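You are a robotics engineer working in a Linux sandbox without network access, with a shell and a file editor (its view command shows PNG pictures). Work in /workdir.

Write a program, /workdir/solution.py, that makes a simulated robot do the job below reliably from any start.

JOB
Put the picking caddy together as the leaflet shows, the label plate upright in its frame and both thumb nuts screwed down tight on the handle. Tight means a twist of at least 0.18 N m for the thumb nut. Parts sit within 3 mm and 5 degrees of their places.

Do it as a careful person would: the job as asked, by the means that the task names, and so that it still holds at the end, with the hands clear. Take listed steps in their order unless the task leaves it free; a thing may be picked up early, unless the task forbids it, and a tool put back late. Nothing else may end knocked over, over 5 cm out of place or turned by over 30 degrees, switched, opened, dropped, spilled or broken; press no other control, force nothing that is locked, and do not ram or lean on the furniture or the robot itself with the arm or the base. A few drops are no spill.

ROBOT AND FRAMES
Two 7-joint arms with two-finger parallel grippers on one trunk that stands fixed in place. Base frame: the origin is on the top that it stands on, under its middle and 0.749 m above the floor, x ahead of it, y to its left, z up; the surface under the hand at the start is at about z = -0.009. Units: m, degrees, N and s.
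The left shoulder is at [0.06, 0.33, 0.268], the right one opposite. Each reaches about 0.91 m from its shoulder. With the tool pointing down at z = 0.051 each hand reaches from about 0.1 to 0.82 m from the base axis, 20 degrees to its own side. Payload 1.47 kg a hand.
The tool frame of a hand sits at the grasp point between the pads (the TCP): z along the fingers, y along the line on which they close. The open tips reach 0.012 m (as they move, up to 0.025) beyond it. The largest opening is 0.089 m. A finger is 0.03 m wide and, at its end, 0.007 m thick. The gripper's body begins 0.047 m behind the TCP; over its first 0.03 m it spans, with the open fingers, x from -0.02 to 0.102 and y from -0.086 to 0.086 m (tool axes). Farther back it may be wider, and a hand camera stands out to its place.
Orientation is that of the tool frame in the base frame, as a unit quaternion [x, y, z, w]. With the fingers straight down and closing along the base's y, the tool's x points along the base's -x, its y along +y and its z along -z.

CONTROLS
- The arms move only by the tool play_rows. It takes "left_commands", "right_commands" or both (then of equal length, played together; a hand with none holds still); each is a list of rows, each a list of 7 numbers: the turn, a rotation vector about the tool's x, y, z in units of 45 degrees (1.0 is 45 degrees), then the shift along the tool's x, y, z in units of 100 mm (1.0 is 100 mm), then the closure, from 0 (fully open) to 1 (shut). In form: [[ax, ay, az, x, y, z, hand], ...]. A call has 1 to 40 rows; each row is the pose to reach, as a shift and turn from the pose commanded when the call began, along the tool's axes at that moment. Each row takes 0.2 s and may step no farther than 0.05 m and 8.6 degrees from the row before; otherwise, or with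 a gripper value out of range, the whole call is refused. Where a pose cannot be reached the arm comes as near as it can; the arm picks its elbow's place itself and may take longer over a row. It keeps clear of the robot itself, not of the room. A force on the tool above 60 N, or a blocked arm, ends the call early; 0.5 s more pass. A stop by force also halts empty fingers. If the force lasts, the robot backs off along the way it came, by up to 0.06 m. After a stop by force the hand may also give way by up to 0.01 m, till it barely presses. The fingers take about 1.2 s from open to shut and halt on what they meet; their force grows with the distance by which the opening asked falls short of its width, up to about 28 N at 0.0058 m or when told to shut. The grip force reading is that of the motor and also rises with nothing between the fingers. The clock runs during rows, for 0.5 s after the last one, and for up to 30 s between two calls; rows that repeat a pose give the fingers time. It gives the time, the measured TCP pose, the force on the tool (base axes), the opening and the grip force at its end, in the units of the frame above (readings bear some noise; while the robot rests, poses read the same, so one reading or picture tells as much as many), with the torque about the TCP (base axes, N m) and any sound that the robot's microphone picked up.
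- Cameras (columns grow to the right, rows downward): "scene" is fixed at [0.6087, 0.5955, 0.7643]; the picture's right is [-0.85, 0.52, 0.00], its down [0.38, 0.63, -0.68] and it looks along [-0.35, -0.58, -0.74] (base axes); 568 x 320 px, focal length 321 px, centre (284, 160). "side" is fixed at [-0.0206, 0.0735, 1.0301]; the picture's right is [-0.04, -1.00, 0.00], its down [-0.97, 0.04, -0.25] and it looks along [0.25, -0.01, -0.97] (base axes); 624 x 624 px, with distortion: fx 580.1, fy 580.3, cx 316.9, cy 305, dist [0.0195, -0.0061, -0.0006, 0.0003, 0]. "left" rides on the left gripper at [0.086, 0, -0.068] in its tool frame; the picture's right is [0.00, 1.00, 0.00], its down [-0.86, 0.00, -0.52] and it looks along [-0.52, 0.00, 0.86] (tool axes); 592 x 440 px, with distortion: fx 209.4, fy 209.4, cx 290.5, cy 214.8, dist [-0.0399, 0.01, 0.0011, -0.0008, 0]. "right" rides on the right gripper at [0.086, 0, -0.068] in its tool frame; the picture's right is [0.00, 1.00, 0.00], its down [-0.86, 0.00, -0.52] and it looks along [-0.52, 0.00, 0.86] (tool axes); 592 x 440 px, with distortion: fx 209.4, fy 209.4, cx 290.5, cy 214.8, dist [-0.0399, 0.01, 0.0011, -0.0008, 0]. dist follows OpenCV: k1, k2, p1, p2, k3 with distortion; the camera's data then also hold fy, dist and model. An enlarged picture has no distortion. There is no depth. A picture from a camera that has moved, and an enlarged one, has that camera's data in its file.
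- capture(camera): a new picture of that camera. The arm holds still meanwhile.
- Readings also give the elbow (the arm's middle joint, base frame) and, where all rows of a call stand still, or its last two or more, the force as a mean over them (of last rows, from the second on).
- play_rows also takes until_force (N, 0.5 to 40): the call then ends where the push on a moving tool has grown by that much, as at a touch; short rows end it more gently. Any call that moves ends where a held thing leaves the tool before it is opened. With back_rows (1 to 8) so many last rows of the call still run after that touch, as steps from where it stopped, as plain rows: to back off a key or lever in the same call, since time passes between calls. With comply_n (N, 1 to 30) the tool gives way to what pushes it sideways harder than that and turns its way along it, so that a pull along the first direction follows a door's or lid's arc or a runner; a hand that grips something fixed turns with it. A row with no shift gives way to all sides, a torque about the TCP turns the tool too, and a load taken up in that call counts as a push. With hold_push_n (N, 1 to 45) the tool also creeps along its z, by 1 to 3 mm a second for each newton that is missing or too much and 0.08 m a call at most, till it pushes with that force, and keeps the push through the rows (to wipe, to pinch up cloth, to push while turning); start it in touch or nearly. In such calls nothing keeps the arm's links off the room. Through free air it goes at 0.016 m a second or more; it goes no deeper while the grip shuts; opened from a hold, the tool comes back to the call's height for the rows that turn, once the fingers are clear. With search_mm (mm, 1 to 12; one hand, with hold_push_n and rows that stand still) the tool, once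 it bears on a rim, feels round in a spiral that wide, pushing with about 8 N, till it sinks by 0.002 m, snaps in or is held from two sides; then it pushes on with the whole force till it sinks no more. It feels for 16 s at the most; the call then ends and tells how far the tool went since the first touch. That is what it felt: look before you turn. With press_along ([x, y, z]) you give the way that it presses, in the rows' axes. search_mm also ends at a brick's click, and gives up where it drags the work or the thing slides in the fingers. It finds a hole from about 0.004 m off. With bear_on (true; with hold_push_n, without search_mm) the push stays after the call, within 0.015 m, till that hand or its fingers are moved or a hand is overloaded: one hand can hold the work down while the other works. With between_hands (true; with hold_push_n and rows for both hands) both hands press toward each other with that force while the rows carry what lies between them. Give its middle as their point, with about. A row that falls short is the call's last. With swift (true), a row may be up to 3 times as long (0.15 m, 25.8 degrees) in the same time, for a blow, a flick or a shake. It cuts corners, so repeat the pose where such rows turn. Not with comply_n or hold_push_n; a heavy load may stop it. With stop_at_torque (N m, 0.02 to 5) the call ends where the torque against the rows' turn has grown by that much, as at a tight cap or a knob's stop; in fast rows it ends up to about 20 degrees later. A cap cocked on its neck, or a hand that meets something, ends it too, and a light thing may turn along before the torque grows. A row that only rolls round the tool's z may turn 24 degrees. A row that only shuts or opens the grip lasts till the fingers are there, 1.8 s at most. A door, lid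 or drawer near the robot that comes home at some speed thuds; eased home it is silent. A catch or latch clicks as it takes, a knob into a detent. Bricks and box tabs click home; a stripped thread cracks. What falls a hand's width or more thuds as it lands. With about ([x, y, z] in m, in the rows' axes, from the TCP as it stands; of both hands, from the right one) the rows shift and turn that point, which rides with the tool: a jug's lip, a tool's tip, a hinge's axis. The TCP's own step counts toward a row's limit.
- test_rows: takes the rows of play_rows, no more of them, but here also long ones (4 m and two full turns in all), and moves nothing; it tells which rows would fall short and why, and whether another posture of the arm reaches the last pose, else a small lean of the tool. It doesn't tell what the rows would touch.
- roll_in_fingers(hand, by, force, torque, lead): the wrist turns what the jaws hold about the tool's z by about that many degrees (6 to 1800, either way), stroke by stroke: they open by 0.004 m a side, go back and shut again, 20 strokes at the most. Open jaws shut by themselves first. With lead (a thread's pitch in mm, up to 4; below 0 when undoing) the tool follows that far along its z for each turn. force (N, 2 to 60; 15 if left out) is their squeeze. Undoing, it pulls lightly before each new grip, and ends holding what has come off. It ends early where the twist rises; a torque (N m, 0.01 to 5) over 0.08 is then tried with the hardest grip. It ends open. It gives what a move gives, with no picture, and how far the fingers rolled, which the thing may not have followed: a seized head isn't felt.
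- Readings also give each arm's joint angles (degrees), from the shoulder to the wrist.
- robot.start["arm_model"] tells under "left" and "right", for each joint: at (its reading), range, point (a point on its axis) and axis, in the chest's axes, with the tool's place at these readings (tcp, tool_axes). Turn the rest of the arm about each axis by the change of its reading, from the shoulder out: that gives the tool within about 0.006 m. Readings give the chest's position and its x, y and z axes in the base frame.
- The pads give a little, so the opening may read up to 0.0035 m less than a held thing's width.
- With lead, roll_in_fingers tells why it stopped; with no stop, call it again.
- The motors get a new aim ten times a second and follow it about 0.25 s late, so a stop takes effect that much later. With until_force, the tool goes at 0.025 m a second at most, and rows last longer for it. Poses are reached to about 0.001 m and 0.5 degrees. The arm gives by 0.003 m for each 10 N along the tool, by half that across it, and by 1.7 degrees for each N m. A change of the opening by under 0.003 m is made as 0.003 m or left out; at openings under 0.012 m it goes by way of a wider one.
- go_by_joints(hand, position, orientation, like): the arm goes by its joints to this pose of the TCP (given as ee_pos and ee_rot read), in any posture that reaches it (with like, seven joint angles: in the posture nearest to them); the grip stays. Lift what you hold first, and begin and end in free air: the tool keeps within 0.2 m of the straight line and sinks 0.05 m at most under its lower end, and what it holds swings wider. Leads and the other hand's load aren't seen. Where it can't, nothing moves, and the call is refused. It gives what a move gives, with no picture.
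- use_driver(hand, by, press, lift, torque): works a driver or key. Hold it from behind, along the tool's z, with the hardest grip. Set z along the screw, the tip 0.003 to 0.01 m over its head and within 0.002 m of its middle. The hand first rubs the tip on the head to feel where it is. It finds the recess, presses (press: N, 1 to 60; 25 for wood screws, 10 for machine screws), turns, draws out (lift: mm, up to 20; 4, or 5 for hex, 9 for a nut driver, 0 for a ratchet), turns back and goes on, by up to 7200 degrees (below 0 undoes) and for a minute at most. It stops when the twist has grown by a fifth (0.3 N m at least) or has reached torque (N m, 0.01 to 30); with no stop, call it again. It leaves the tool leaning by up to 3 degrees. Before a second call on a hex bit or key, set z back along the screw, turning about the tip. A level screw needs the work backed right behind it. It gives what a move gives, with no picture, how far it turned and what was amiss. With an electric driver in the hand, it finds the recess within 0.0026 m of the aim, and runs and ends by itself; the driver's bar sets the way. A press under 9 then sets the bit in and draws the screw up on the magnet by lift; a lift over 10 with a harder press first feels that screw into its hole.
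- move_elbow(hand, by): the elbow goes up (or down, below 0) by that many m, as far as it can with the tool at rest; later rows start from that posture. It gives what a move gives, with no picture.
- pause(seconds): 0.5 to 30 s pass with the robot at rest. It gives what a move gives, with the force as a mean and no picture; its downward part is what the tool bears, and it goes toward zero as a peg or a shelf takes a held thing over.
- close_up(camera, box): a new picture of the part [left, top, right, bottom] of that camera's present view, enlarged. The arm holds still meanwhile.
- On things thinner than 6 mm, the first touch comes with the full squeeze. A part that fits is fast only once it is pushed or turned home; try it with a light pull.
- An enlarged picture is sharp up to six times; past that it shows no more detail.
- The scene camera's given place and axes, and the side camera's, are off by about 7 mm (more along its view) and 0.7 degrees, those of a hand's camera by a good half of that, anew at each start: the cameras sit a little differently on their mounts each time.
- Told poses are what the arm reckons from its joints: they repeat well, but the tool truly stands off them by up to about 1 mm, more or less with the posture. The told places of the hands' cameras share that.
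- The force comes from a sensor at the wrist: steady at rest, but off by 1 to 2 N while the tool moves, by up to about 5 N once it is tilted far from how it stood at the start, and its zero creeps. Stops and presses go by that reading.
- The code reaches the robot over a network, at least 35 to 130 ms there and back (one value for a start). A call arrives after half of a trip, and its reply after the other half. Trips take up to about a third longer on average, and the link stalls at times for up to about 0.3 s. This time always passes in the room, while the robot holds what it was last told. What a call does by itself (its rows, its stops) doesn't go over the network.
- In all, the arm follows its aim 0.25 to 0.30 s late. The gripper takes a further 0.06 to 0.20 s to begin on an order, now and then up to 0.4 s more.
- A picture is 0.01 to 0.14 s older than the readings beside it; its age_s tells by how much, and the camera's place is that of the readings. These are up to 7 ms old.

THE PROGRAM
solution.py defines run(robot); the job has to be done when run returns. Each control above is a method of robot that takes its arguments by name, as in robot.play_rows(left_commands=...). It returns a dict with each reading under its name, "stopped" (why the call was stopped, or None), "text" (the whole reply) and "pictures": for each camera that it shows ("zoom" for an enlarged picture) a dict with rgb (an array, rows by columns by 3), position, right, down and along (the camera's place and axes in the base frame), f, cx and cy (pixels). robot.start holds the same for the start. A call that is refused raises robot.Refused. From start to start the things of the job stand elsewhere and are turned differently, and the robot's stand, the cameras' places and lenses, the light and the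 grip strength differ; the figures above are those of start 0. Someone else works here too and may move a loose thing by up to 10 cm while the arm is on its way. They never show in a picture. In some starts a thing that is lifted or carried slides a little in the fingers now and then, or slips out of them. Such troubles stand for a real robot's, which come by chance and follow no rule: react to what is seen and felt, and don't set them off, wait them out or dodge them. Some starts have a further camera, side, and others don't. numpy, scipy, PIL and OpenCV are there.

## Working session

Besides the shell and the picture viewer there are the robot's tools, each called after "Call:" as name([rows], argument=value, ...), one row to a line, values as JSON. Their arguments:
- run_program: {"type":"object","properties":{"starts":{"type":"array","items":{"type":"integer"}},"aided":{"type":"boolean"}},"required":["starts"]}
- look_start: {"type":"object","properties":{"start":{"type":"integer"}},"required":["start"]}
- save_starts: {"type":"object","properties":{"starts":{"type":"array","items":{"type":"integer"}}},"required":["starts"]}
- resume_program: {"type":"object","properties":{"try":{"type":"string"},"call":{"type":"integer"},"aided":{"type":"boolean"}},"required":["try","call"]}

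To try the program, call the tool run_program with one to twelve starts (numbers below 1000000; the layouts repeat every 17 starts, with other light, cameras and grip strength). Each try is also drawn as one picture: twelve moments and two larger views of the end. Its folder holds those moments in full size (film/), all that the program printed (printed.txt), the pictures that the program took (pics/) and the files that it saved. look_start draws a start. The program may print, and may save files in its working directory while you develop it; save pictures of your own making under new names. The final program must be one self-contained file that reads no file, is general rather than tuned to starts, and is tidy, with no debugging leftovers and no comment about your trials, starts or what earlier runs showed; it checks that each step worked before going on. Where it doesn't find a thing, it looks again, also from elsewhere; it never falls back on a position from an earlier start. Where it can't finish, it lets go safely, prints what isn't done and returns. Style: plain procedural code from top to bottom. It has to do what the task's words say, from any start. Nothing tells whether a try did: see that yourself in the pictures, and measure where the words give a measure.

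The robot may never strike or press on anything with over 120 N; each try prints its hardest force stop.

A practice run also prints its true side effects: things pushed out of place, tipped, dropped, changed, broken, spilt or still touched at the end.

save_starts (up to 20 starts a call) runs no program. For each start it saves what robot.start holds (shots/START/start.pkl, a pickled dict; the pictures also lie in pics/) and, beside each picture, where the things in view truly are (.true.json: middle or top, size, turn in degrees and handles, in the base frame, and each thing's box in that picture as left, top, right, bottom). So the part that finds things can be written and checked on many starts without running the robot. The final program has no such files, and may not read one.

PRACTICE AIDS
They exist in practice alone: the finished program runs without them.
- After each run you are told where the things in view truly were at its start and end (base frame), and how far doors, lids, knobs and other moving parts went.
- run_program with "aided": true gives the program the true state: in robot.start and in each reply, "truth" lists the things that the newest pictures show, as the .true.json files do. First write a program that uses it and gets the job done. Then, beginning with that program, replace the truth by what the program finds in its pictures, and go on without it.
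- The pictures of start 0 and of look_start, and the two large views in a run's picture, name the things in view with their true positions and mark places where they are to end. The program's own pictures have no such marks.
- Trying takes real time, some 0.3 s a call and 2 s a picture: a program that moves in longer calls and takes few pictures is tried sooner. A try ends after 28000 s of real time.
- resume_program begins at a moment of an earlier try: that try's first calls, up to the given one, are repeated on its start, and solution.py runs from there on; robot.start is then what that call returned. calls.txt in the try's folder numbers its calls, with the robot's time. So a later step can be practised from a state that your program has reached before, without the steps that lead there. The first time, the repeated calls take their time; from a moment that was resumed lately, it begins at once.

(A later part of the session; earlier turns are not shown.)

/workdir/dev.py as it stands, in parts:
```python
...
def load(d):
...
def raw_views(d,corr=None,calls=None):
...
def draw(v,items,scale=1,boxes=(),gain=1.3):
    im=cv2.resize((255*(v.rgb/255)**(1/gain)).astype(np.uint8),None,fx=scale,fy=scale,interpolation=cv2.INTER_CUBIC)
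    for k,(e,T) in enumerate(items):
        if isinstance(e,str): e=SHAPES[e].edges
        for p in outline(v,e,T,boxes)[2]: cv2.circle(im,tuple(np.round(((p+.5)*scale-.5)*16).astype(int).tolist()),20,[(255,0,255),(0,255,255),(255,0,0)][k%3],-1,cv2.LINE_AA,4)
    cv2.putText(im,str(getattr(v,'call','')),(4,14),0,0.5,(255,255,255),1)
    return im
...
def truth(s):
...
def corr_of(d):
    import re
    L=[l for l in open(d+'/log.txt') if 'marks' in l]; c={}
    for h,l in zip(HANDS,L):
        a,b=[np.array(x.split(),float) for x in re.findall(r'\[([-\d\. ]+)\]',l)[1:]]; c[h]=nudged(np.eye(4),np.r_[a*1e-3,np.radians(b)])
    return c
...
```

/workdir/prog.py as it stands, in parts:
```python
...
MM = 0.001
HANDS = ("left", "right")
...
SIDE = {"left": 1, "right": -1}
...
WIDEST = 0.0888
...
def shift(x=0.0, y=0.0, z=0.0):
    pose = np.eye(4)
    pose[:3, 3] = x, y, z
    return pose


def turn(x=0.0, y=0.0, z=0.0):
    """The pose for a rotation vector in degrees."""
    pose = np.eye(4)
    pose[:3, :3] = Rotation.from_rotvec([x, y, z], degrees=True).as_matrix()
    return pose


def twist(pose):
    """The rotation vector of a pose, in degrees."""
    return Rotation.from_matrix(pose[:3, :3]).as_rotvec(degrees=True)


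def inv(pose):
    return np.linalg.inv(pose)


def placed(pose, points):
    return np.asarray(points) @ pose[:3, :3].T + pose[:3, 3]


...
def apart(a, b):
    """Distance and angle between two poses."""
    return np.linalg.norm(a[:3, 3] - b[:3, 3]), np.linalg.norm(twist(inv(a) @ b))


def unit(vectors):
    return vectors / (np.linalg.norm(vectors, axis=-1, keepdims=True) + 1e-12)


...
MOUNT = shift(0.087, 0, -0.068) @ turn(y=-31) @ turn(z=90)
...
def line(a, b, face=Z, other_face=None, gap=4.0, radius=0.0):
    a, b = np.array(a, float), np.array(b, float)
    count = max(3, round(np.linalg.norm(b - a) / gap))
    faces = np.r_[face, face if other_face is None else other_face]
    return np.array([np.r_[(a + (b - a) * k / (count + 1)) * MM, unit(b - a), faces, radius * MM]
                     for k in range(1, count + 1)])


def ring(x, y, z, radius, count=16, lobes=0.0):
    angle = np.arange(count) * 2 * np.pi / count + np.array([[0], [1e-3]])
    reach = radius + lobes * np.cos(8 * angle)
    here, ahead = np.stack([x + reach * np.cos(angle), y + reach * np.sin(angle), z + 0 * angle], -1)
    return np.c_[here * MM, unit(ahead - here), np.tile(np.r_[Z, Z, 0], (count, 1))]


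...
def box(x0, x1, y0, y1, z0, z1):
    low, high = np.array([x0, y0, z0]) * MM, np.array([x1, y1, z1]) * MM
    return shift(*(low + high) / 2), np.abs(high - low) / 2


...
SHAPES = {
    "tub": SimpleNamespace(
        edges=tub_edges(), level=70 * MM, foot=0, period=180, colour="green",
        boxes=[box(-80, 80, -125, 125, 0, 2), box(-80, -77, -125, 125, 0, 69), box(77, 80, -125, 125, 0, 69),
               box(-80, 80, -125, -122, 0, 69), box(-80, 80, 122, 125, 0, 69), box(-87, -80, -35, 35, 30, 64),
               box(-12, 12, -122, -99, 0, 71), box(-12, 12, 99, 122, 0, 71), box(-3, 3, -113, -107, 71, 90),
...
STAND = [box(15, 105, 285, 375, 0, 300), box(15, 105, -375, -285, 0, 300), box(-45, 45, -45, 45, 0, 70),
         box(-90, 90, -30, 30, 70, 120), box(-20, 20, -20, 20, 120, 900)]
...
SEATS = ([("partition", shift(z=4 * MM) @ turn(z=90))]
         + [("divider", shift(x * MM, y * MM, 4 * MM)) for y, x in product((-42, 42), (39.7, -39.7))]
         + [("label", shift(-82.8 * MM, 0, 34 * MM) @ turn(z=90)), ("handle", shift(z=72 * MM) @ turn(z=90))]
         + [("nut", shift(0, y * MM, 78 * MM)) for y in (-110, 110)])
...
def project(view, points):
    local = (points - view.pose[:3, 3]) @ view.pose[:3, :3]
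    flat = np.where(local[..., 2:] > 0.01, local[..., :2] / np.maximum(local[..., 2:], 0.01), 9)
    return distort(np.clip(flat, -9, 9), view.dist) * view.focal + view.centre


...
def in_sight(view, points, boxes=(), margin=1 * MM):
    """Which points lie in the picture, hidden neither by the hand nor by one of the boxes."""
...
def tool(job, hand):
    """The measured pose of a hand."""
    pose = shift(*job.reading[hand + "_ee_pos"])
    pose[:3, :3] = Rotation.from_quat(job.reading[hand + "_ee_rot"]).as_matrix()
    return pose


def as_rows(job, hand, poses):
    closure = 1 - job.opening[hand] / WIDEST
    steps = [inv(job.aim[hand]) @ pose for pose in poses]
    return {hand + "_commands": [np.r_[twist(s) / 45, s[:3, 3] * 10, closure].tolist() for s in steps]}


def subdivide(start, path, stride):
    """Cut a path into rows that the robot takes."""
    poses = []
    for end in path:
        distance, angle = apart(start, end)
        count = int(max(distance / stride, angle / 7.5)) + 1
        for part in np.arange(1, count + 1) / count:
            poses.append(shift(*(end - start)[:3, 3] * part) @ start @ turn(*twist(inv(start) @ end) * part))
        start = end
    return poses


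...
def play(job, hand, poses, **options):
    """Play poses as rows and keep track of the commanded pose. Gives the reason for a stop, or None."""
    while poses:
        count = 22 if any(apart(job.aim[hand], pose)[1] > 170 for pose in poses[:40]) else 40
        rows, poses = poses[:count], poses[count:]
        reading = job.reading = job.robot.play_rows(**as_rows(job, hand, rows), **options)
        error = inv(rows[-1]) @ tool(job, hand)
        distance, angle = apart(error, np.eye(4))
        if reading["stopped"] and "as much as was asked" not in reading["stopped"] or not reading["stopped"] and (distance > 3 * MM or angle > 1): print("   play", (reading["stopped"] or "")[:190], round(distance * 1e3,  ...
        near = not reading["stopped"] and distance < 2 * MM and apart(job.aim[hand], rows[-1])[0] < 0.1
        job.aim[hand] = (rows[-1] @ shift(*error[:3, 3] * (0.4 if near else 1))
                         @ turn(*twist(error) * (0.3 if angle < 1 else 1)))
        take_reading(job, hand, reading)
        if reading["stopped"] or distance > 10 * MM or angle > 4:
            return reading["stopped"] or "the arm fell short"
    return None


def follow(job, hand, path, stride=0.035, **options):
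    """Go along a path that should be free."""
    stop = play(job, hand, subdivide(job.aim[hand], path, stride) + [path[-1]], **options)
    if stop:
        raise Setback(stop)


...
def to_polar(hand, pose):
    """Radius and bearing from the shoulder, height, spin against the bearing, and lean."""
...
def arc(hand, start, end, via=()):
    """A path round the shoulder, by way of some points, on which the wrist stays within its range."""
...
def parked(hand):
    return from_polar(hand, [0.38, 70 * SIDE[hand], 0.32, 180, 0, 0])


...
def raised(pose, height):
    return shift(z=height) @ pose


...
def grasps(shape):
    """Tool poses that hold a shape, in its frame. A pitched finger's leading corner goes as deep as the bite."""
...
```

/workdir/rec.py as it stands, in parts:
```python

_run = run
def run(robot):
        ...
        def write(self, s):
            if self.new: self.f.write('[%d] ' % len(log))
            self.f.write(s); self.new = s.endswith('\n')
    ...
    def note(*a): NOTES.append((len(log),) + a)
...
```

Call:
run_program(starts=[0,1,3,5,6,8,9,10,13,14,15,16], aided=true)

```text
start 0: the program crashed; ended at 3 s after 2 calls; force stops 0; side effects: none; picture: runs/012_start0/film.png
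truly, at the start (base frame, m): long partition middle [0.381, -0.175, 0.029], turned -88.0 degrees; short divider middle [0.314, 0.442, 0.028], turned 2.0 degrees; short divider middle [0.316, 0.392, 0.028], turned 2.0 degrees; short divider middle [0.318, 0.343, 0.028], turned 2.0 degrees; short divider middle [0.321, 0.293, 0.028], turned 2.0 degrees; label plate middle [0.208, 0.343, 0.021], turned -88.0 degrees; carry handle middle [0.149, -0.164, 0.023], turned -161.0 degrees; thumb nut middle [0.281, -0.274, -0.001], turned -33.0 degrees; thumb nut middle [0.516, -0.152, -0.001], turned -4.0 degrees; leaflet middle [0.565, 0.199, 0.123], turned -72.0 degrees; caddy tub middle [0.265, 0.095, 0.036], turned -88.0 degrees
truly, at the end (base frame, m): long partition middle [0.381, -0.175, 0.029], turned -88.0 degrees; short divider middle [0.314, 0.442, 0.028], turned 2.0 degrees; short divider middle [0.316, 0.392, 0.028], turned 2.0 degrees; short divider middle [0.318, 0.343, 0.028], turned 2.0 degrees; short divider middle [0.321, 0.293, 0.028], turned 2.0 degrees; label plate middle [0.208, 0.343, 0.021], turned -88.0 degrees; carry handle middle [0.149, -0.164, 0.023], turned -161.0 degrees; thumb nut middle [0.281, -0.274, -0.001], turned -33.0 degrees; thumb nut middle [0.516, -0.152, -0.001], turned -4.0 degrees; leaflet middle [0.565, 0.199, 0.123], turned -72.0 degrees; caddy tub middle [0.265, 0.095, 0.036], turned -88.0 degrees
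Traceback (most recent call last):
  File "solution.py", line 1131, in run
    pickle.dump(NOTES, open('notes.pkl', 'wb'))
                ^^^^^
NameError: name 'NOTES' is not defined

start 1: the program crashed; ended at 3 s after 2 calls; force stops 0; side effects: none; picture: runs/012_start1/film.png
truly, at the start (base frame, m): long partition middle [0.375, -0.181, 0.029], turned -89.0 degrees; short divider middle [0.321, 0.438, 0.028], turned 1.0 degrees; short divider middle [0.322, 0.388, 0.028], turned 1.0 degrees; short divider middle [0.323, 0.338, 0.028], turned 1.0 degrees; short divider middle [0.324, 0.288, 0.028], turned 1.0 degrees; label plate middle [0.213, 0.34, 0.021], turned -89.0 degrees; carry handle middle [0.27, -0.206, 0.023], turned -83.0 degrees; thumb nut middle [0.13, 0.018, -0.001], turned 30.0 degrees; thumb nut middle [0.095, -0.193, -0.001], turned 72.0 degrees; leaflet middle [0.5, 0.15, 0.123], turned -89.0 degrees; caddy tub middle [0.265, 0.091, 0.036], turned -89.0 degrees
truly, at the end (base frame, m): long partition middle [0.375, -0.181, 0.029], turned -89.0 degrees; short divider middle [0.321, 0.438, 0.028], turned 1.0 degrees; short divider middle [0.322, 0.388, 0.028], turned 1.0 degrees; short divider middle [0.323, 0.338, 0.028], turned 1.0 degrees; short divider middle [0.324, 0.288, 0.028], turned 1.0 degrees; label plate middle [0.213, 0.34, 0.021], turned -89.0 degrees; carry handle middle [0.27, -0.206, 0.023], turned -83.0 degrees; thumb nut middle [0.13, 0.018, -0.001], turned 30.0 degrees; thumb nut middle [0.095, -0.193, -0.001], turned 72.0 degrees; leaflet middle [0.5, 0.15, 0.123], turned -89.0 degrees; caddy tub middle [0.265, 0.091, 0.036], turned -89.0 degrees
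Traceback (most recent call last):
  File "solution.py", line 1131, in run
    pickle.dump(NOTES, open('notes.pkl', 'wb'))
                ^^^^^
NameError: name 'NOTES' is not defined

start 3: the program crashed; ended at 10 s after 6 calls; force stops 0; side effects: none; picture: runs/012_start3/film.png
truly, at the start (base frame, m): long partition middle [0.372, -0.123, 0.031], turned -93.0 degrees; short divider middle [0.364, 0.498, 0.03], turned -3.0 degrees; short divider middle [0.361, 0.448, 0.03], turned -3.0 degrees; short divider middle [0.359, 0.398, 0.03], turned -3.0 degrees; short divider middle [0.356, 0.348, 0.03], turned -3.0 degrees; label plate middle [0.249, 0.409, 0.023], turned -93.0 degrees; carry handle middle [0.192, -0.012, 0.025], turned 170.0 degrees; thumb nut middle [0.423, 0.195, 0.001], turned 19.0 degrees; thumb nut middle [0.127, -0.205, 0.001], turned -101.0 degrees; leaflet middle [0.599, 0.186, 0.125], turned -106.0 degrees; caddy tub middle [0.283, 0.157, 0.038], turned -93.0 degrees
truly, at the end (base frame, m): long partition middle [0.372, -0.123, 0.031], turned -93.0 degrees; short divider middle [0.364, 0.498, 0.03], turned -3.0 degrees; short divider middle [0.361, 0.448, 0.03], turned -3.0 degrees; short divider middle [0.359, 0.398, 0.03], turned -3.0 degrees; short divider middle [0.356, 0.348, 0.03], turned -3.0 degrees; label plate middle [0.249, 0.409, 0.023], turned -93.0 degrees; carry handle middle [0.192, -0.012, 0.025], turned 170.0 degrees; thumb nut middle [0.423, 0.195, 0.001], turned 19.0 degrees; thumb nut middle [0.127, -0.205, 0.001], turned -101.0 degrees; leaflet middle [0.599, 0.186, 0.125], turned -106.0 degrees
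Traceback (most recent call last):
  File "solution.py", line 1131, in run
    pickle.dump(NOTES, open('notes.pkl', 'wb'))
                ^^^^^
NameError: name 'NOTES' is not defined

start 5: the program crashed; ended at 3 s after 2 calls; force stops 0; side effects: none; picture: runs/012_start5/film.png
truly, at the start (base frame, m): long partition middle [0.404, -0.186, 0.034], turned -87.0 degrees; short divider middle [0.334, 0.432, 0.033], turned 3.0 degrees; short divider middle [0.337, 0.382, 0.033], turned 3.0 degrees; short divider middle [0.339, 0.332, 0.033], turned 3.0 degrees; short divider middle [0.342, 0.282, 0.033], turned 3.0 degrees; label plate middle [0.229, 0.332, 0.026], turned -87.0 degrees; carry handle middle [0.308, -0.246, 0.028], turned -72.0 degrees; thumb nut middle [0.099, -0.229, 0.004], turned 19.0 degrees; thumb nut middle [0.145, -0.082, 0.004], turned 146.0 degrees; leaflet middle [0.609, 0.068, 0.128], turned -71.0 degrees; caddy tub middle [0.287, 0.084, 0.041], turned -87.0 degrees
truly, at the end (base frame, m): long partition middle [0.404, -0.186, 0.034], turned -87.0 degrees; short divider middle [0.334, 0.432, 0.033], turned 3.0 degrees; short divider middle [0.337, 0.382, 0.033], turned 3.0 degrees; short divider middle [0.339, 0.332, 0.033], turned 3.0 degrees; short divider middle [0.342, 0.282, 0.033], turned 3.0 degrees; label plate middle [0.229, 0.332, 0.026], turned -87.0 degrees; carry handle middle [0.308, -0.246, 0.028], turned -72.0 degrees; thumb nut middle [0.099, -0.229, 0.004], turned 19.0 degrees; thumb nut middle [0.145, -0.082, 0.004], turned 146.0 degrees; leaflet middle [0.609, 0.068, 0.128], turned -71.0 degrees; caddy tub middle [0.287, 0.084, 0.041], turned -87.0 degrees
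Traceback (most recent call last):
  File "solution.py", line 1131, in run
    pickle.dump(NOTES, open('notes.pkl', 'wb'))
                ^^^^^
NameError: name 'NOTES' is not defined

start 6: the program crashed; ended at 3 s after 2 calls; force stops 0; side effects: none; picture: runs/012_start6/film.png
truly, at the start (base frame, m): long partition middle [0.353, -0.503, 0.029], turned -90.0 degrees; short divider middle [0.313, 0.117, 0.028], turned 0.0 degrees; short divider middle [0.313, 0.067, 0.028], turned 0.0 degrees; short divider middle [0.313, 0.017, 0.028], turned 0.0 degrees; short divider middle [0.313, -0.033, 0.028], turned 0.0 degrees; label plate middle [0.203, 0.022, 0.021], turned -90.0 degrees; carry handle middle [0.046, -0.544, 0.023], turned -128.0 degrees; thumb nut middle [0.394, -0.233, -0.001], turned 80.0 degrees; thumb nut middle [0.262, -0.474, -0.001], turned 30.0 degrees; leaflet middle [0.57, -0.165, 0.123], turned -77.0 degrees; caddy tub middle [0.249, -0.228, 0.036], turned -90.0 degrees
truly, at the end (base frame, m): long partition middle [0.353, -0.503, 0.029], turned -90.0 degrees; short divider middle [0.313, 0.117, 0.028], turned 0.0 degrees; short divider middle [0.313, 0.067, 0.028], turned 0.0 degrees; short divider middle [0.313, 0.017, 0.028], turned 0.0 degrees; short divider middle [0.313, -0.033, 0.028], turned 0.0 degrees; label plate middle [0.203, 0.022, 0.021], turned -90.0 degrees; carry handle middle [0.046, -0.544, 0.023], turned -128.0 degrees; thumb nut middle [0.394, -0.233, -0.001], turned 80.0 degrees; thumb nut middle [0.262, -0.474, -0.001], turned 30.0 degrees; leaflet middle [0.57, -0.165, 0.123], turned -77.0 degrees; caddy tub middle [0.249, -0.228, 0.036], turned -90.0 degrees
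Traceback (most recent call last):
  File "solution.py", line 1131, in run
    pickle.dump(NOTES, open('notes.pkl', 'wb'))
                ^^^^^
NameError: name 'NOTES' is not defined

start 8: the program crashed; ended at 3 s after 2 calls; force stops 0; side effects: none; picture: runs/012_start8/film.png
truly, at the start (base frame, m): long partition middle [0.395, -0.21, 0.038], turned -88.0 degrees; short divider middle [0.329, 0.408, 0.036], turned 2.0 degrees; short divider middle [0.331, 0.358, 0.036], turned 2.0 degrees; short divider middle [0.333, 0.308, 0.036], turned 2.0 degrees; short divider middle [0.335, 0.258, 0.036], turned 2.0 degrees; label plate middle [0.223, 0.308, 0.029], turned -88.0 degrees; carry handle middle [0.34, -0.269, 0.031], turned -78.0 degrees; thumb nut middle [0.128, -0.211, 0.007], turned -8.0 degrees; thumb nut middle [0.053, -0.218, 0.007], turned 62.0 degrees; leaflet middle [0.507, 0.118, 0.132], turned -89.0 degrees; caddy tub middle [0.28, 0.061, 0.044], turned -88.0 degrees
truly, at the end (base frame, m): long partition middle [0.395, -0.21, 0.038], turned -88.0 degrees; short divider middle [0.329, 0.408, 0.036], turned 2.0 degrees; short divider middle [0.331, 0.358, 0.036], turned 2.0 degrees; short divider middle [0.333, 0.308, 0.036], turned 2.0 degrees; short divider middle [0.335, 0.258, 0.036], turned 2.0 degrees; label plate middle [0.223, 0.308, 0.029], turned -88.0 degrees; carry handle middle [0.34, -0.269, 0.031], turned -78.0 degrees; thumb nut middle [0.128, -0.211, 0.007], turned -8.0 degrees; thumb nut middle [0.053, -0.218, 0.007], turned 62.0 degrees; leaflet middle [0.507, 0.118, 0.132], turned -89.0 degrees; caddy tub middle [0.28, 0.061, 0.044], turned -88.0 degrees
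Traceback (most recent call last):
  File "solution.py", line 1131, in run
    pickle.dump(NOTES, open('notes.pkl', 'wb'))
                ^^^^^
NameError: name 'NOTES' is not defined

start 9: the program crashed; ended at 3 s after 2 calls; force stops 0; side effects: none; picture: runs/012_start9/film.png
truly, at the start (base frame, m): long partition middle [0.355, -0.365, 0.035], turned -97.0 degrees; short divider middle [0.387, 0.255, 0.033], turned -7.0 degrees; short divider middle [0.381, 0.205, 0.033], turned -7.0 degrees; short divider middle [0.375, 0.156, 0.033], turned -7.0 degrees; short divider middle [0.37, 0.106, 0.033], turned -7.0 degrees; label plate middle [0.267, 0.173, 0.026], turned -97.0 degrees; carry handle middle [0.468, -0.438, 0.028], turned -100.0 degrees; thumb nut middle [0.118, -0.266, 0.004], turned -7.0 degrees; thumb nut middle [0.293, -0.315, 0.004], turned 172.0 degrees; leaflet middle [0.63, -0.074, 0.129], turned -107.0 degrees; caddy tub middle [0.284, -0.08, 0.041], turned -97.0 degrees
truly, at the end (base frame, m): long partition middle [0.355, -0.365, 0.035], turned -97.0 degrees; short divider middle [0.387, 0.255, 0.033], turned -7.0 degrees; short divider middle [0.381, 0.205, 0.033], turned -7.0 degrees; short divider middle [0.375, 0.156, 0.033], turned -7.0 degrees; short divider middle [0.37, 0.106, 0.033], turned -7.0 degrees; label plate middle [0.267, 0.173, 0.026], turned -97.0 degrees; carry handle middle [0.468, -0.438, 0.028], turned -100.0 degrees; thumb nut middle [0.118, -0.266, 0.004], turned -7.0 degrees; thumb nut middle [0.293, -0.315, 0.004], turned 172.0 degrees; leaflet middle [0.63, -0.074, 0.129], turned -107.0 degrees; caddy tub middle [0.284, -0.08, 0.041], turned -97.0 degrees
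Traceback (most recent call last):
  File "solution.py", line 1131, in run
    pickle.dump(NOTES, open('notes.pkl', 'wb'))
                ^^^^^
NameError: name 'NOTES' is not defined

start 10: the program crashed; ended at 2 s after 2 calls; force stops 0; side effects: none; picture: runs/012_start10/film.png
truly, at the start (base frame, m): long partition middle [0.405, -0.28, 0.029], turned -85.0 degrees; short divider middle [0.316, 0.335, 0.027], turned 5.0 degrees; short divider middle [0.32, 0.285, 0.027], turned 5.0 degrees; short divider middle [0.324, 0.235, 0.027], turned 5.0 degrees; short divider middle [0.328, 0.185, 0.027], turned 5.0 degrees; label plate middle [0.214, 0.231, 0.02], turned -85.0 degrees; carry handle middle [0.324, -0.322, 0.022], turned -101.0 degrees; thumb nut middle [0.545, -0.263, -0.002], turned -137.0 degrees; thumb nut middle [0.204, -0.372, -0.002], turned -158.0 degrees; leaflet middle [0.562, 0.021, 0.123], turned -90.0 degrees; caddy tub middle [0.28, -0.014, 0.035], turned -85.0 degrees
truly, at the end (base frame, m): long partition middle [0.405, -0.28, 0.029], turned -85.0 degrees; short divider middle [0.316, 0.335, 0.027], turned 5.0 degrees; short divider middle [0.32, 0.285, 0.027], turned 5.0 degrees; short divider middle [0.324, 0.235, 0.027], turned 5.0 degrees; short divider middle [0.328, 0.185, 0.027], turned 5.0 degrees; label plate middle [0.214, 0.231, 0.02], turned -85.0 degrees; carry handle middle [0.324, -0.322, 0.022], turned -101.0 degrees; thumb nut middle [0.545, -0.263, -0.002], turned -137.0 degrees; thumb nut middle [0.204, -0.372, -0.002], turned -158.0 degrees; leaflet middle [0.562, 0.021, 0.123], turned -90.0 degrees; caddy tub middle [0.28, -0.014, 0.035], turned -85.0 degrees
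Traceback (most recent call last):
  File "solution.py", line 1131, in run
    pickle.dump(NOTES, open('notes.pkl', 'wb'))
                ^^^^^
NameError: name 'NOTES' is not defined

start 13: the program crashed; ended at 3 s after 2 calls; force stops 0; side effects: none; picture: runs/012_start13/film.png
truly, at the start (base frame, m): long partition middle [0.423, -0.225, 0.03], turned -84.0 degrees; short divider middle [0.32, 0.388, 0.029], turned 6.0 degrees; short divider middle [0.325, 0.338, 0.029], turned 6.0 degrees; short divider middle [0.33, 0.289, 0.029], turned 6.0 degrees; short divider middle [0.335, 0.239, 0.029], turned 6.0 degrees; label plate middle [0.22, 0.282, 0.022], turned -84.0 degrees; carry handle middle [0.354, -0.272, 0.024], turned -101.0 degrees; thumb nut middle [0.169, -0.28, 0.0], turned -168.0 degrees; thumb nut middle [0.228, -0.226, 0.0], turned 64.0 degrees; leaflet middle [0.548, 0.201, 0.124], turned -70.0 degrees; caddy tub middle [0.292, 0.038, 0.037], turned -84.0 degrees
truly, at the end (base frame, m): long partition middle [0.423, -0.225, 0.03], turned -84.0 degrees; short divider middle [0.32, 0.388, 0.029], turned 6.0 degrees; short divider middle [0.325, 0.338, 0.029], turned 6.0 degrees; short divider middle [0.33, 0.289, 0.029], turned 6.0 degrees; short divider middle [0.335, 0.239, 0.029], turned 6.0 degrees; label plate middle [0.22, 0.282, 0.022], turned -84.0 degrees; carry handle middle [0.354, -0.272, 0.024], turned -101.0 degrees; thumb nut middle [0.169, -0.28, 0.0], turned -168.0 degrees; thumb nut middle [0.228, -0.226, 0.0], turned 64.0 degrees; leaflet middle [0.548, 0.201, 0.124], turned -70.0 degrees; caddy tub middle [0.292, 0.038, 0.037], turned -84.0 degrees
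Traceback (most recent call last):
  File "solution.py", line 1131, in run
    pickle.dump(NOTES, open('notes.pkl', 'wb'))
                ^^^^^
NameError: name 'NOTES' is not defined

start 14: the program crashed; ended at 2 s after 2 calls; force stops 0; side effects: none; picture: runs/012_start14/film.png
truly, at the start (base frame, m): long partition middle [0.423, -0.251, 0.036], turned -83.0 degrees; short divider middle [0.309, 0.36, 0.034], turned 7.0 degrees; short divider middle [0.315, 0.31, 0.034], turned 7.0 degrees; short divider middle [0.321, 0.261, 0.034], turned 7.0 degrees; short divider middle [0.327, 0.211, 0.034], turned 7.0 degrees; label plate middle [0.211, 0.253, 0.027], turned -83.0 degrees; carry handle middle [0.322, -0.406, 0.029], turned 13.0 degrees; thumb nut middle [0.558, -0.265, 0.005], turned -39.0 degrees; thumb nut middle [0.28, -0.262, 0.005], turned 135.0 degrees; leaflet middle [0.582, 0.013, 0.13], turned -91.0 degrees; caddy tub middle [0.287, 0.01, 0.042], turned -83.0 degrees
truly, at the end (base frame, m): long partition middle [0.423, -0.251, 0.036], turned -83.0 degrees; short divider middle [0.309, 0.36, 0.034], turned 7.0 degrees; short divider middle [0.315, 0.31, 0.034], turned 7.0 degrees; short divider middle [0.321, 0.261, 0.034], turned 7.0 degrees; short divider middle [0.327, 0.211, 0.034], turned 7.0 degrees; label plate middle [0.211, 0.253, 0.027], turned -83.0 degrees; carry handle middle [0.322, -0.406, 0.029], turned 13.0 degrees; thumb nut middle [0.558, -0.265, 0.005], turned -39.0 degrees; thumb nut middle [0.28, -0.262, 0.005], turned 135.0 degrees; leaflet middle [0.582, 0.013, 0.13], turned -91.0 degrees; caddy tub middle [0.287, 0.01, 0.042], turned -83.0 degrees
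Traceback (most recent call last):
  File "solution.py", line 1131, in run
    pickle.dump(NOTES, open('notes.pkl', 'wb'))
                ^^^^^
NameError: name 'NOTES' is not defined

start 15: the program crashed; ended at 9 s after 6 calls; force stops 0; side effects: none; picture: runs/012_start15/film.png
truly, at the start (base frame, m): long partition middle [0.378, -0.083, 0.032], turned -85.0 degrees; short divider middle [0.283, 0.531, 0.031], turned 5.0 degrees; short divider middle [0.288, 0.481, 0.031], turned 5.0 degrees; short divider middle [0.292, 0.431, 0.031], turned 5.0 degrees; short divider middle [0.296, 0.381, 0.031], turned 5.0 degrees; label plate middle [0.182, 0.426, 0.024], turned -85.0 degrees; carry handle middle [0.109, -0.12, 0.026], turned -83.0 degrees; thumb nut middle [0.116, 0.093, 0.002], turned 46.0 degrees; thumb nut middle [0.304, -0.044, 0.002], turned 77.0 degrees; leaflet middle [0.553, 0.154, 0.126], turned -81.0 degrees; caddy tub middle [0.25, 0.181, 0.039], turned -85.0 degrees
truly, at the end (base frame, m): long partition middle [0.378, -0.083, 0.032], turned -85.0 degrees; short divider middle [0.283, 0.531, 0.031], turned 5.0 degrees; short divider middle [0.288, 0.481, 0.031], turned 5.0 degrees; short divider middle [0.292, 0.431, 0.031], turned 5.0 degrees; short divider middle [0.296, 0.381, 0.031], turned 5.0 degrees; label plate middle [0.182, 0.426, 0.024], turned -85.0 degrees; carry handle middle [0.109, -0.12, 0.026], turned -83.0 degrees; thumb nut middle [0.116, 0.093, 0.002], turned 46.0 degrees; thumb nut middle [0.304, -0.044, 0.002], turned 77.0 degrees; leaflet middle [0.553, 0.154, 0.126], turned -81.0 degrees; caddy tub middle [0.25, 0.181, 0.039], turned -85.0 degrees
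Traceback (most recent call last):
  File "solution.py", line 1131, in run
    pickle.dump(NOTES, open('notes.pkl', 'wb'))
                ^^^^^
NameError: name 'NOTES' is not defined

start 16: the program crashed; ended at 3 s after 2 calls; force stops 0; side effects: none; picture: runs/012_start16/film.png
truly, at the start (base frame, m): long partition middle [0.424, -0.238, 0.033], turned -85.0 degrees; short divider middle [0.326, 0.375, 0.032], turned 5.0 degrees; short divider middle [0.331, 0.325, 0.032], turned 5.0 degrees; short divider middle [0.336, 0.276, 0.032], turned 5.0 degrees; short divider middle [0.34, 0.226, 0.032], turned 5.0 degrees; label plate middle [0.226, 0.27, 0.025], turned -85.0 degrees; carry handle middle [0.384, -0.253, 0.027], turned -86.0 degrees; thumb nut middle [0.128, -0.033, 0.003], turned -149.0 degrees; thumb nut middle [0.312, -0.224, 0.003], turned -121.0 degrees; leaflet middle [0.615, 0.003, 0.127], turned -96.0 degrees; caddy tub middle [0.295, 0.026, 0.04], turned -85.0 degrees
truly, at the end (base frame, m): long partition middle [0.424, -0.238, 0.033], turned -85.0 degrees; short divider middle [0.326, 0.375, 0.032], turned 5.0 degrees; short divider middle [0.331, 0.325, 0.032], turned 5.0 degrees; short divider middle [0.336, 0.276, 0.032], turned 5.0 degrees; short divider middle [0.34, 0.226, 0.032], turned 5.0 degrees; label plate middle [0.226, 0.27, 0.025], turned -85.0 degrees; carry handle middle [0.384, -0.253, 0.027], turned -86.0 degrees; thumb nut middle [0.128, -0.033, 0.003], turned -149.0 degrees; thumb nut middle [0.312, -0.224, 0.003], turned -121.0 degrees; leaflet middle [0.615, 0.003, 0.127], turned -96.0 degrees; caddy tub middle [0.295, 0.026, 0.04], turned -85.0 degrees
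Traceback (most recent call last):
  File "solution.py", line 1131, in run
    pickle.dump(NOTES, open('notes.pkl', 'wb'))
                ^^^^^
NameError: name 'NOTES' is not defined
```

```bash
cd /workdir && python3 - <<'EOF'
import pickle,glob
import numpy as np
for s in (0,1,3,6,15):
    start,log=pickle.load(open('runs/011_start%d/rec.pkl'%s,'rb'))
    print(s,start['left_ee_pos'],start['left_joint angles'],start['right_ee_pos'],start['right_joint angles'])
    for n,a,r in log[:7]: print('   ',n,[(k,len(v)) for k,v in a.items() if 'comm' in k],r['left_joint angles'] if 'left_commands' in a or a.get('hand')=='left' else r['right_joint angles'],[l[:150] for l in r['text'].split('\n') if 'short' in l])
    if s==3: break
EOF
tail -5 runs/012_start0/log.txt; cat runs/012_start0/calls.txt | cut -c1-200; tail -4 runs/012_start3/log.txt; cat runs/012_start3/calls.txt | cut -c1-100
```

```text
0 [0.4169, 0.2012, 0.2737] [71.9, -27.5, -43.7, 127.6, -19.4, 74.0, -142.7] [0.4478, -0.116, 0.2623] [34.2, -6.3, -5.1, 118.2, -0.5, 68.1, -150.7]
    play_rows [('left_commands', 10)] [60.8, -24.1, -33.3, 120.9, -13.3, 79.8, -100.1] []
    play_rows [('left_commands', 22)] [12.0, -29.9, -43.0, 121.2, -19.9, 82.2, -14.7] []
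    play_rows [('left_commands', 11)] [-10.5, -30.9, -46.3, 120.1, -21.8, 82.7, 20.2] []
    move_elbow [] [-27.4, -24.3, -34.7, 120.7, -13.6, 79.8, 12.5] []
    play_rows [('right_commands', 10)] [30.8, -7.1, -1.8, 109.6, -0.2, 77.5, -100.5] []
    play_rows [('right_commands', 22)] [-9.8, -18.9, -25.8, 118.9, -8.1, 78.4, -22.5] []
    play_rows [('right_commands', 11)] [-27.9, -24.2, -34.3, 120.7, -13.4, 79.8, 12.2] []
1 [0.4084, 0.2176, 0.257] [71.7, -31.5, -45.0, 132.1, -22.8, 72.7, -141.7] [0.4331, -0.1633, 0.246] [66.9, -16.1, -39.2, 126.8, -11.0, 66.3, -146.7]
    play_rows [('left_commands', 10)] [61.5, -27.8, -34.3, 123.0, -15.7, 80.8, -99.7] []
    play_rows [('left_commands', 22)] [11.3, -30.7, -42.7, 121.7, -20.2, 82.5, -15.4] []
    play_rows [('left_commands', 11)] [-10.9, -31.0, -45.8, 120.3, -21.9, 82.8, 20.3] []
    move_elbow [] [-27.4, -24.6, -34.6, 120.9, -13.9, 79.9, 12.8] []
    play_rows [('right_commands', 11)] [58.1, -16.1, -29.4, 116.1, -8.1, 78.2, -99.7] []
    play_rows [('right_commands', 22)] [12.0, -27.5, -42.8, 120.1, -18.6, 81.2, -15.0] []
    play_rows [('right_commands', 11)] [-11.3, -30.7, -45.7, 120.5, -21.5, 82.5, 20.3] []
3 [0.3729, 0.3859, 0.328] [-38.0, -34.1, 20.3, 129.1, 11.3, 83.5, 157.8] [0.559, -0.0375, 0.278] [5.1, 23.2, 32.6, 82.1, -12.5, 78.3, -141.9]
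    play_rows [('left_commands', 10)] [-25.7, -32.3, 11.5, 129.4, 6.2, 82.5, 110.5] []
    play_rows [('left_commands', 15)] [-30.1, -23.9, -32.6, 121.1, -12.9, 79.4, 11.9] []
    move_elbow [] [-43.5, -21.2, -22.0, 121.3, -8.0, 78.5, 7.4] []
    play_rows [('right_commands', 10)] [11.0, 22.6, 26.1, 74.5, -9.8, 85.0, -96.6] []
    play_rows [('right_commands', 22)] [-28.0, -8.5, -10.9, 110.9, -1.4, 77.5, -29.0] []
    play_rows [('right_commands', 11)] [-45.1, -21.1, -20.7, 121.3, -7.3, 78.4, 6.7] []
    move_elbow [] [-45.1, -21.1, -20.7, 121.3, -7.3, 78.4, 6.7] []
                                            ~~~~^^^^^^^^^^^^^^^^^^^^^^^^^^^^^^^^^^^^^^^^^^^^^^^^^^^^^^^^^
  File "solution.py", line 1125, in note
    def note(*a): NOTES.append((len(log),) + a)
                  ^^^^^
NameError: name 'NOTES' is not defined CRASH
1 2.6 s play_rows
2 2.7 s test_rows
  File "solution.py", line 1125, in note
    def note(*a): NOTES.append((len(log),) + a)
                  ^^^^^
NameError: name 'NOTES' is not defined CRASH
1 2.6 s play_rows
2 2.7 s test_rows
3 6.4 s play_rows
4 7.5 s move_elbow
5 10.1 s play_rows
6 10.2 s test_rows
```

```bash
cd /workdir && sed -i 's/^_run = run/NOTES = []\ndef note(*a): pass\n_run = run/' rec.py && cat > names.py <<'EOF'
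import symtable,builtins,sys,ast
src=open(sys.argv[1]).read(); top=symtable.symtable(src,'x','exec')
known={s.get_name() for s in top.get_symbols() if s.is_assigned() or s.is_imported() or s.is_namespace()}|set(dir(builtins)); used=set()
def walk(t):
    for s in t.get_symbols():
        if s.is_global() and s.is_referenced():
            used.add(s.get_name())
            if s.get_name() not in known: print('UNDEFINED',t.get_name(),s.get_name())
    for c in t.get_children(): walk(c)
walk(top)
if len(sys.argv)>2: print('unused',known-used-set(dir(builtins)))
EOF
cat > build.sh <<'EOF'
cd /workdir; cat src/*.py > prog.py; cat prog.py $1 rec.py > solution.py; printf '\ndef note(*a): pass\n' >> prog.py; python3 -m py_compile solution.py; python3 names.py solution.py
EOF
cat > x1.py <<'EOF'

def run(robot):
    job = SimpleNamespace(robot=robot, reading=robot.start, opening=dict.fromkeys(HANDS, WIDEST), parked=set(), things=[], fixtures=list(STAND), table=-5 * MM, held=None)
    job.aim = {hand: tool(job, hand) for hand in HANDS}
    hand = "left"
    up = raised(job.aim[hand], max(0.32 - job.aim[hand][2, 3], 0))
    follow(job, hand, [up, up @ turn(z=job.reading[hand + "_joint angles"][6] * SIDE[hand] / 3)])
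    path = arc(hand, job.aim[hand], parked(hand))
    def unwrap(rows):
        R = np.array(rows["left_commands"])
        for k in range(1, len(R)):
            alt = R[k, :3] - 8 * unit(R[k, :3])
            if np.linalg.norm(alt - R[k - 1, :3]) < np.linalg.norm(R[k, :3] - R[k - 1, :3]): R[k, :3] = alt
        return {"left_commands": R.tolist()}
    rows = as_rows(job, hand, path)
    print(np.round(rows["left_commands"], 1)[:, 2]); print(robot.test_rows(**rows)["text"]); print(robot.test_rows(**unwrap(rows))["text"])
    rows = as_rows(job, hand, subdivide(job.aim[hand], path, 0.035))
    print(len(rows["left_commands"])); print(robot.test_rows(**rows)["text"]); print(robot.test_rows(**unwrap(rows))["text"])
    print(robot.play_rows(**unwrap(rows))["left_joint angles"])
EOF
sh build.sh x1.py
```

```text
(no output)
```

Call:
run_program(starts=[0], aided=true)

```text
start 0: the program ran to its end; ended at 10 s after 6 calls; force stops 0; side effects: none; picture: runs/013_start0/film.png
truly, at the start (base frame, m): long partition middle [0.381, -0.175, 0.029], turned -88.0 degrees; short divider middle [0.314, 0.442, 0.028], turned 2.0 degrees; short divider middle [0.316, 0.392, 0.028], turned 2.0 degrees; short divider middle [0.318, 0.343, 0.028], turned 2.0 degrees; short divider middle [0.321, 0.293, 0.028], turned 2.0 degrees; label plate middle [0.208, 0.343, 0.021], turned -88.0 degrees; carry handle middle [0.149, -0.164, 0.023], turned -161.0 degrees; thumb nut middle [0.281, -0.274, -0.001], turned -33.0 degrees; thumb nut middle [0.516, -0.152, -0.001], turned -4.0 degrees; leaflet middle [0.565, 0.199, 0.123], turned -72.0 degrees; caddy tub middle [0.265, 0.095, 0.036], turned -88.0 degrees
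truly, at the end (base frame, m): long partition middle [0.381, -0.175, 0.029], turned -88.0 degrees; short divider middle [0.314, 0.442, 0.028], turned 2.0 degrees; short divider middle [0.316, 0.392, 0.028], turned 2.0 degrees; short divider middle [0.318, 0.343, 0.028], turned 2.0 degrees; short divider middle [0.321, 0.293, 0.028], turned 2.0 degrees; label plate middle [0.208, 0.343, 0.021], turned -88.0 degrees; carry handle middle [0.149, -0.164, 0.023], turned -161.0 degrees; thumb nut middle [0.281, -0.274, -0.001], turned -33.0 degrees; thumb nut middle [0.516, -0.152, -0.001], turned -4.0 degrees; caddy tub middle [0.265, 0.095, 0.036], turned -88.0 degrees; leaflet middle [0.565, 0.199, 0.123], turned -72.0 degrees
[6] [-10.8, -31.0, -46.1, 120.3, -21.8, 82.7, 20.6]
```

```bash
cd /workdir && cat runs/013*/log.txt | cut -c1-300
```

```text
[1] [-0.9 -1.8 -2.7 -3.6  3.5]
[2] left hand would fall short: row 5 (row 5: the arm would meet the robot's body; short by 0.039 m and 106.0 degrees; another posture of the arm reaches the last pose)
[3] every row is in reach
[3] 30
[4] left hand would fall short: row 27, 28, 29, 30 (row 27: the arm would meet the robot's body; short by 0.007 m and 123.0 degrees; another posture of the arm reaches the last pose)
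[5] every row is in reach
[6] [-10.8, -31.0, -46.1, 120.3, -21.8, 82.7, 20.6]
```

```bash
cd /workdir && python3 - <<'EOF'
s=open('src/30_motion.py').read()
a=s.index('def as_rows'); b=s.index('def subdivide')
s=s[:a]+'''def as_rows(job, hand, poses):
    """Rows for a path, with turns that run on past half a circle."""
    rows, angles = [], np.zeros(3)
    for pose in poses:
        step = inv(job.aim[hand]) @ pose
        angles = min(twist(step), twist(step) - 360 * unit(twist(step)), key=lambda way: np.linalg.norm(way - angles))
        rows.append(np.r_[angles / 45, step[:3, 3] * 10, 1 - job.opening[hand] / WIDEST].tolist())
    return {hand + "_commands": rows}


'''+s[b:]
s=s.replace('''    while poses:
        count = 22 if any(apart(job.aim[hand], pose)[1] > 170 for pose in poses[:40]) else 40
        rows, poses = poses[:count], poses[count:]
''','''    for first in range(0, len(poses), 38):
        rows = poses[first:first + 38]
''')
open('src/30_motion.py','w').write(s)
EOF
cat > mock.py <<'EOF'
"""kinematic smoke test: python3 mock.py start [kind-to-drop]"""
from dev import *
import prog as P
S=int(sys.argv[1]); DROP=sys.argv[2:] 
T=truth(S); start=pickle.load(open('shots/%d/start.pkl'%(S%17),'rb'))
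for k,n in (('divider',4),('nut',2),('handle',1),('label',1),('partition',1),('leaflet',1)): assert len(T.get(k,[]))==n,('truth lacks',k)
if T['tub'][0][0,0]<0: T['tub'][0]=T['tub'][0]@turn(z=180)
W=[SimpleNamespace(kind=k,pose=p,hands={}) for k in T for p in T[k]]; table=T['handle'][0][2,3]; rng=np.random.default_rng(S)
class R:
    class Refused(Exception): pass
    def __init__(s):
        s.start=start; j=SimpleNamespace(reading=start); s.p={h:tool(j,h) for h in HANDS}; s.w=dict.fromkeys(HANDS,WIDEST); s.n=0; s.pics=0; s.rows=0
    def read(s,stop=None):
        s.n+=1; r=dict(start,stopped=stop,text='',pictures={})
        for h in HANDS: r[h+'_ee_pos']=s.p[h][:3,3].tolist(); r[h+'_ee_rot']=Rotation.from_matrix(s.p[h][:3,:3]).as_quat().tolist(); r[h+'_width']=s.w[h]
        return r
    def play_rows(s,**k):
        h='left' if 'left_commands' in k else 'right'; rows=k[h+'_commands']; p0=s.p[h]; assert 0<len(rows)<=40; s.rows+=len(rows)
        for r in rows:
            p=p0@shift(*np.array(r[3:6])/10)@turn(*np.array(r[:3])*45); d,a=apart(p,s.p[h]); assert d<.05 and a<8.6 and 0<=r[6]<=1; s.p[h]=p
            if r[6]==1 and not any(h in w.hands for w in W):
                s.w[h]=0
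                for w in W:
                    for q in ([w.pose@turn(z=y) for y in range(0,360,SHAPES[w.kind].period)] if w.kind not in('tub','leaflet') and apart(w.pose,p)[0]<.15 else []):
                        for g in grasps(SHAPES[w.kind]):
                            d,a=apart(q@g.pose,p)
                            if d<.002 and a<2: w.hands[h]=inv(p)@w.pose; s.w[h]=g.width; w.t=0
            elif r[6]<1:
                s.w[h]=(1-r[6])*WIDEST
                for w in W: w.hands.pop(h,None)
            for w in W:
                if h in w.hands:
                    w.pose=p@w.hands[h]; w.t+=1
                    if w.kind in DROP and w.t==10:
                        DROP.remove(w.kind); w.hands={}; s.w[h]=0
                        w.pose=shift(*placed(T['tub'][0],[rng.uniform(-.05,.15),rng.choice([-.42,-.2]),0])[:2],table)@turn(z=rng.uniform(0,360))@{'nut':np.eye(4),'handle':shift(z=.013)@turn(x=95),'partition':shift(z=.007)@turn(x=90)}.get(w.kind,shift(z=.0015)@turn(x=90))
                        return s.read('the held thing left the tool')
                    for z in [table]+[(T['tub'][0]@seat)[2,3] for kk,seat in SEATS if kk==w.kind and apart(w.pose,T['tub'][0]@seat)[0]<.02]:
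                        if 'until_force' in k and w.pose[2,3]<z: return s.read('as much as was asked')
        return s.read()
    def test_rows(s,**k):
        h='left' if 'left_commands' in k else 'right'; s.n+=1; assert len(k[h+'_commands'])<=40
        ok=all(0.17<to_polar(h,s.p[h]@shift(*np.array(r[3:6])/10)@turn(*np.array(r[:3])*45)@shift(z=-.25))[0]<0.7 for r in k[h+'_commands'])
        return dict(text='every row is in reach' if ok else 'no')
    def move_elbow(s,**k): return s.read()
    def roll_in_fingers(s,hand,**k):
        s.w[hand]=.04
        for w in W: w.hands={}
        return s.read('the twist at the wrist rose to the torque asked for')
    def capture(s,camera,box=None):
        s.pics+=1; c=s.p[camera]@MOUNT; p=dict(start['pictures'][camera],position=c[:3,3],right=c[:3,0],down=c[:3,1],along=c[:3,2])
        if box: assert 0<=box[0]<box[2]<=592 and 0<=box[1]<box[3]<=440
        return dict(pictures={camera:p,'zoom':p})
    close_up=capture
P.calibrate=lambda v: np.eye(4)
P.find=lambda shape,views,low,high,table,boxes,count=1,taken=(): [w.pose.copy() for w in W if SHAPES[w.kind] is shape][:count]
def nearest(thing):
    return min((w.pose@turn(z=y) for w in W if w.kind==thing.kind for y in range(0,360,thing.shape.period)),key=lambda p:np.dot(apart(p,thing.pose),[1,1e-4]))
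_bf=P.best_fit
def bf(job,thing,views,*a):
    if rng.random()<.1: _bf(job,thing,views,*a)
    if not views: print('NO VIEWS',thing.kind)
    p=nearest(thing); return p if apart(p,thing.pose)[0]<.01 else None
P.best_fit=bf
if hasattr(P,'find_fallen'): P.find_fallen=lambda job,thing,*a: nearest(thing)
t0=time.time(); r=R(); P.run(r); print('calls',r.n,'pics',r.pics,'rows',r.rows,'cpu',round(time.time()-t0))
EOF
for s in 0 8 9; do python3 mock.py $s 2>&1 | grep -v "refit\|found\|gripped\|down\|DONE" | cut -c1-150; done
```

```text
table -0.0093 [0.3 0.3 0.3 0.3 0.3 0.3 0.3 0.3 0.3 0.3 0.3]
 plan partition right 0.0 [  0.36  25.77   0.06 246.23  -0.    -0.  ] [  0.47  63.87   0.06 208.13  -0.    -0.  ] 1
 plan divider left 0.3 [  0.26  -8.07   0.06 190.07   0.    -0.  ] [  0.37 -47.82   0.06 229.82   0.    -0.  ] 1
 plan divider left 0.1 [  0.26   2.88   0.06 179.12   0.    -0.  ] [  0.33 -58.53   0.06 240.53   0.    -0.  ] 1
 plan divider left 0.0 [  0.26  13.61   0.06 168.39   0.    -0.  ] [  0.31 -37.82   0.06 219.82   0.    -0.  ] 1
 plan divider left 0.1 [  0.28  23.79   0.06 158.21   0.    -0.  ] [  0.26 -49.26   0.06 231.26   0.    -0.  ] 1
 plan label left 6.2 [  0.15   6.63   0.06 265.37 -29.98  -1.05] [  0.27 -62.51   0.09 154.51  29.98   1.05] 3
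 plan handle left 1.4 [  0.5  -79.79   0.06 278.79  -0.     0.  ] [  0.31 -48.4    0.13 140.4    0.     0.  ] 1
 plan nut left 0.6 [  0.64 -69.9    0.02 194.4    0.     0.  ] [  0.4  -58.37   0.1  172.87   0.     0.  ] 1
  roll ['']
 plan nut right 0.3 [  0.49  21.32   0.02 177.18   0.    -0.  ] [  0.57  69.07   0.1  180.43   0.    -0.  ] 1
  roll ['']
calls 179 pics 88 rows 1263 cpu 3
table -0.0013 [0.3 0.3 0.3 0.3 0.3 0.3 0.3 0.3 0.3 0.3 0.3]
 plan partition right 0.0 [  0.36  19.71   0.07 252.29  -0.    -0.  ] [  0.45  60.26   0.07 211.74  -0.    -0.  ] 1
 plan divider left 0.3 [  0.28 -14.67   0.07 196.67   0.    -0.  ] [  0.41 -49.46   0.07 231.46   0.    -0.  ] 1
 plan divider left 0.0 [  0.27  -4.61   0.07 186.61   0.    -0.  ] [  0.36 -59.31   0.07 241.31   0.    -0.  ] 1
 plan divider left 0.0 [  0.27   5.9    0.07 176.1    0.    -0.  ] [  0.35 -40.75   0.07 222.75   0.    -0.  ] 1
 plan divider left 0.0 [  0.28  16.17   0.07 165.83   0.    -0.  ] [  0.29 -51.38   0.07 233.38   0.    -0.  ] 1
 plan label right 4.5 [  0.66  75.67   0.07 196.33  -0.    -0.  ] [  0.41  70.07   0.1  201.93  -0.    -0.  ] 1
 plan handle right 0.1 [  0.29  12.29   0.07 269.71  -0.    -0.  ] [  0.45  60.26   0.14 211.74  -0.    -0.  ] 1
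 plan nut left 15.3 [  0.55 -90.73   0.03 355.23   0.    -0.  ] [  0.44 -59.03   0.1  173.53  -0.    -0.  ] 2
  roll ['']
 plan nut left 5.4 [  0.55 -82.84   0.03 232.34   0.     0.  ] [  0.27 -35.89   0.1  150.39   0.     0.  ] 1
  roll ['']
calls 184 pics 90 rows 1363 cpu 4
table -0.0043 [0.3 0.3 0.3 0.3 0.3 0.3 0.3 0.3 0.3 0.3 0.3]
 plan partition right 0.1 [  0.3   -6.77   0.07 269.77  -0.     0.  ] [  0.34  47.65   0.07 215.35  -0.     0.  ] 1
 plan divider right 0.0 [  0.53  54.59   0.07 118.41  -0.    -0.  ] [  0.33  37.8    0.07 135.2   -0.    -0.  ] 1
 plan divider right 0.0 [  0.58  57.05   0.07 115.95  -0.    -0.  ] [  0.28  49.3    0.07 123.7   -0.    -0.  ] 1
 plan divider right 0.2 [  0.62  59.04   0.07 113.96  -0.    -0.  ] [  0.39  46.48   0.07 126.52  -0.    -0.  ] 1
 plan divider left 0.3 [  0.34 -12.92   0.07 185.92  -0.    -0.  ] [  0.41 -62.04   0.07 235.04  -0.    -0.  ] 1
 plan label left 0.9 [  0.26 -37.18   0.06 120.18  -0.     0.  ] [  0.43 -70.05   0.09 153.05  -0.     0.  ] 1
 plan handle right 0.4 [  0.42 -14.83   0.06  94.83  -0.     0.  ] [  0.34  47.65   0.13 215.35   0.    -0.  ] 1
 plan nut right 0.5 [  0.23   3.68   0.02 190.82  -0.     0.  ] [  0.26  33.26   0.1  207.24  -0.     0.  ] 1
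  roll ['']
SETBACK nut no hand can take it
  search [ 0.  -0.   0.3]
SETBACK nut no hand can take it
  search [ 0. -0.  0.]
SETBACK nut no hand can take it
  search [ 0. -0.  0.]
SETBACK nut no hand can take it
calls 207 pics 93 rows 1521 cpu 4
```

```bash
cd /workdir && cat > t11.py <<'EOF'
from dev import *
d='runs/011_start9'; V=raw_views(d,corr_of(d),set(range(1,48))|set(range(269,281)))
z=-4
E=np.vstack([ring(60,-330,z+10,46,24),ring(60,-330,z+60,36,16),ring(60,-330,z+130,36,16),ring(60,-330,z+200,46,16)]+[line((x,-385,z+5),(x,-275,z+5),gap=8) for x in (0,120)]+[line((0,y,z+5),(120,y,z+5),gap=8) for y in (-385,-275)])
P=np.array([[.06,-.33,0.03]]); ims=[]
for v in V:
    if in_sight(v,P)[0]:
        c=project(v,P)[0]; s=3 if v.focal[0]<300 else 1.5; im=draw(v,[(E,np.eye(4))],s); ims.append(cv2.getRectSubPix(im,(440,400),tuple((c*s).tolist())))
print(len(ims)); ims=ims[-9::2]+ims[2:3]
Image.fromarray(np.vstack([np.hstack(ims[:3]),np.hstack(ims[3:6])])).save('pics/m.png')
EOF
python3 t11.py
```

```text
13
```

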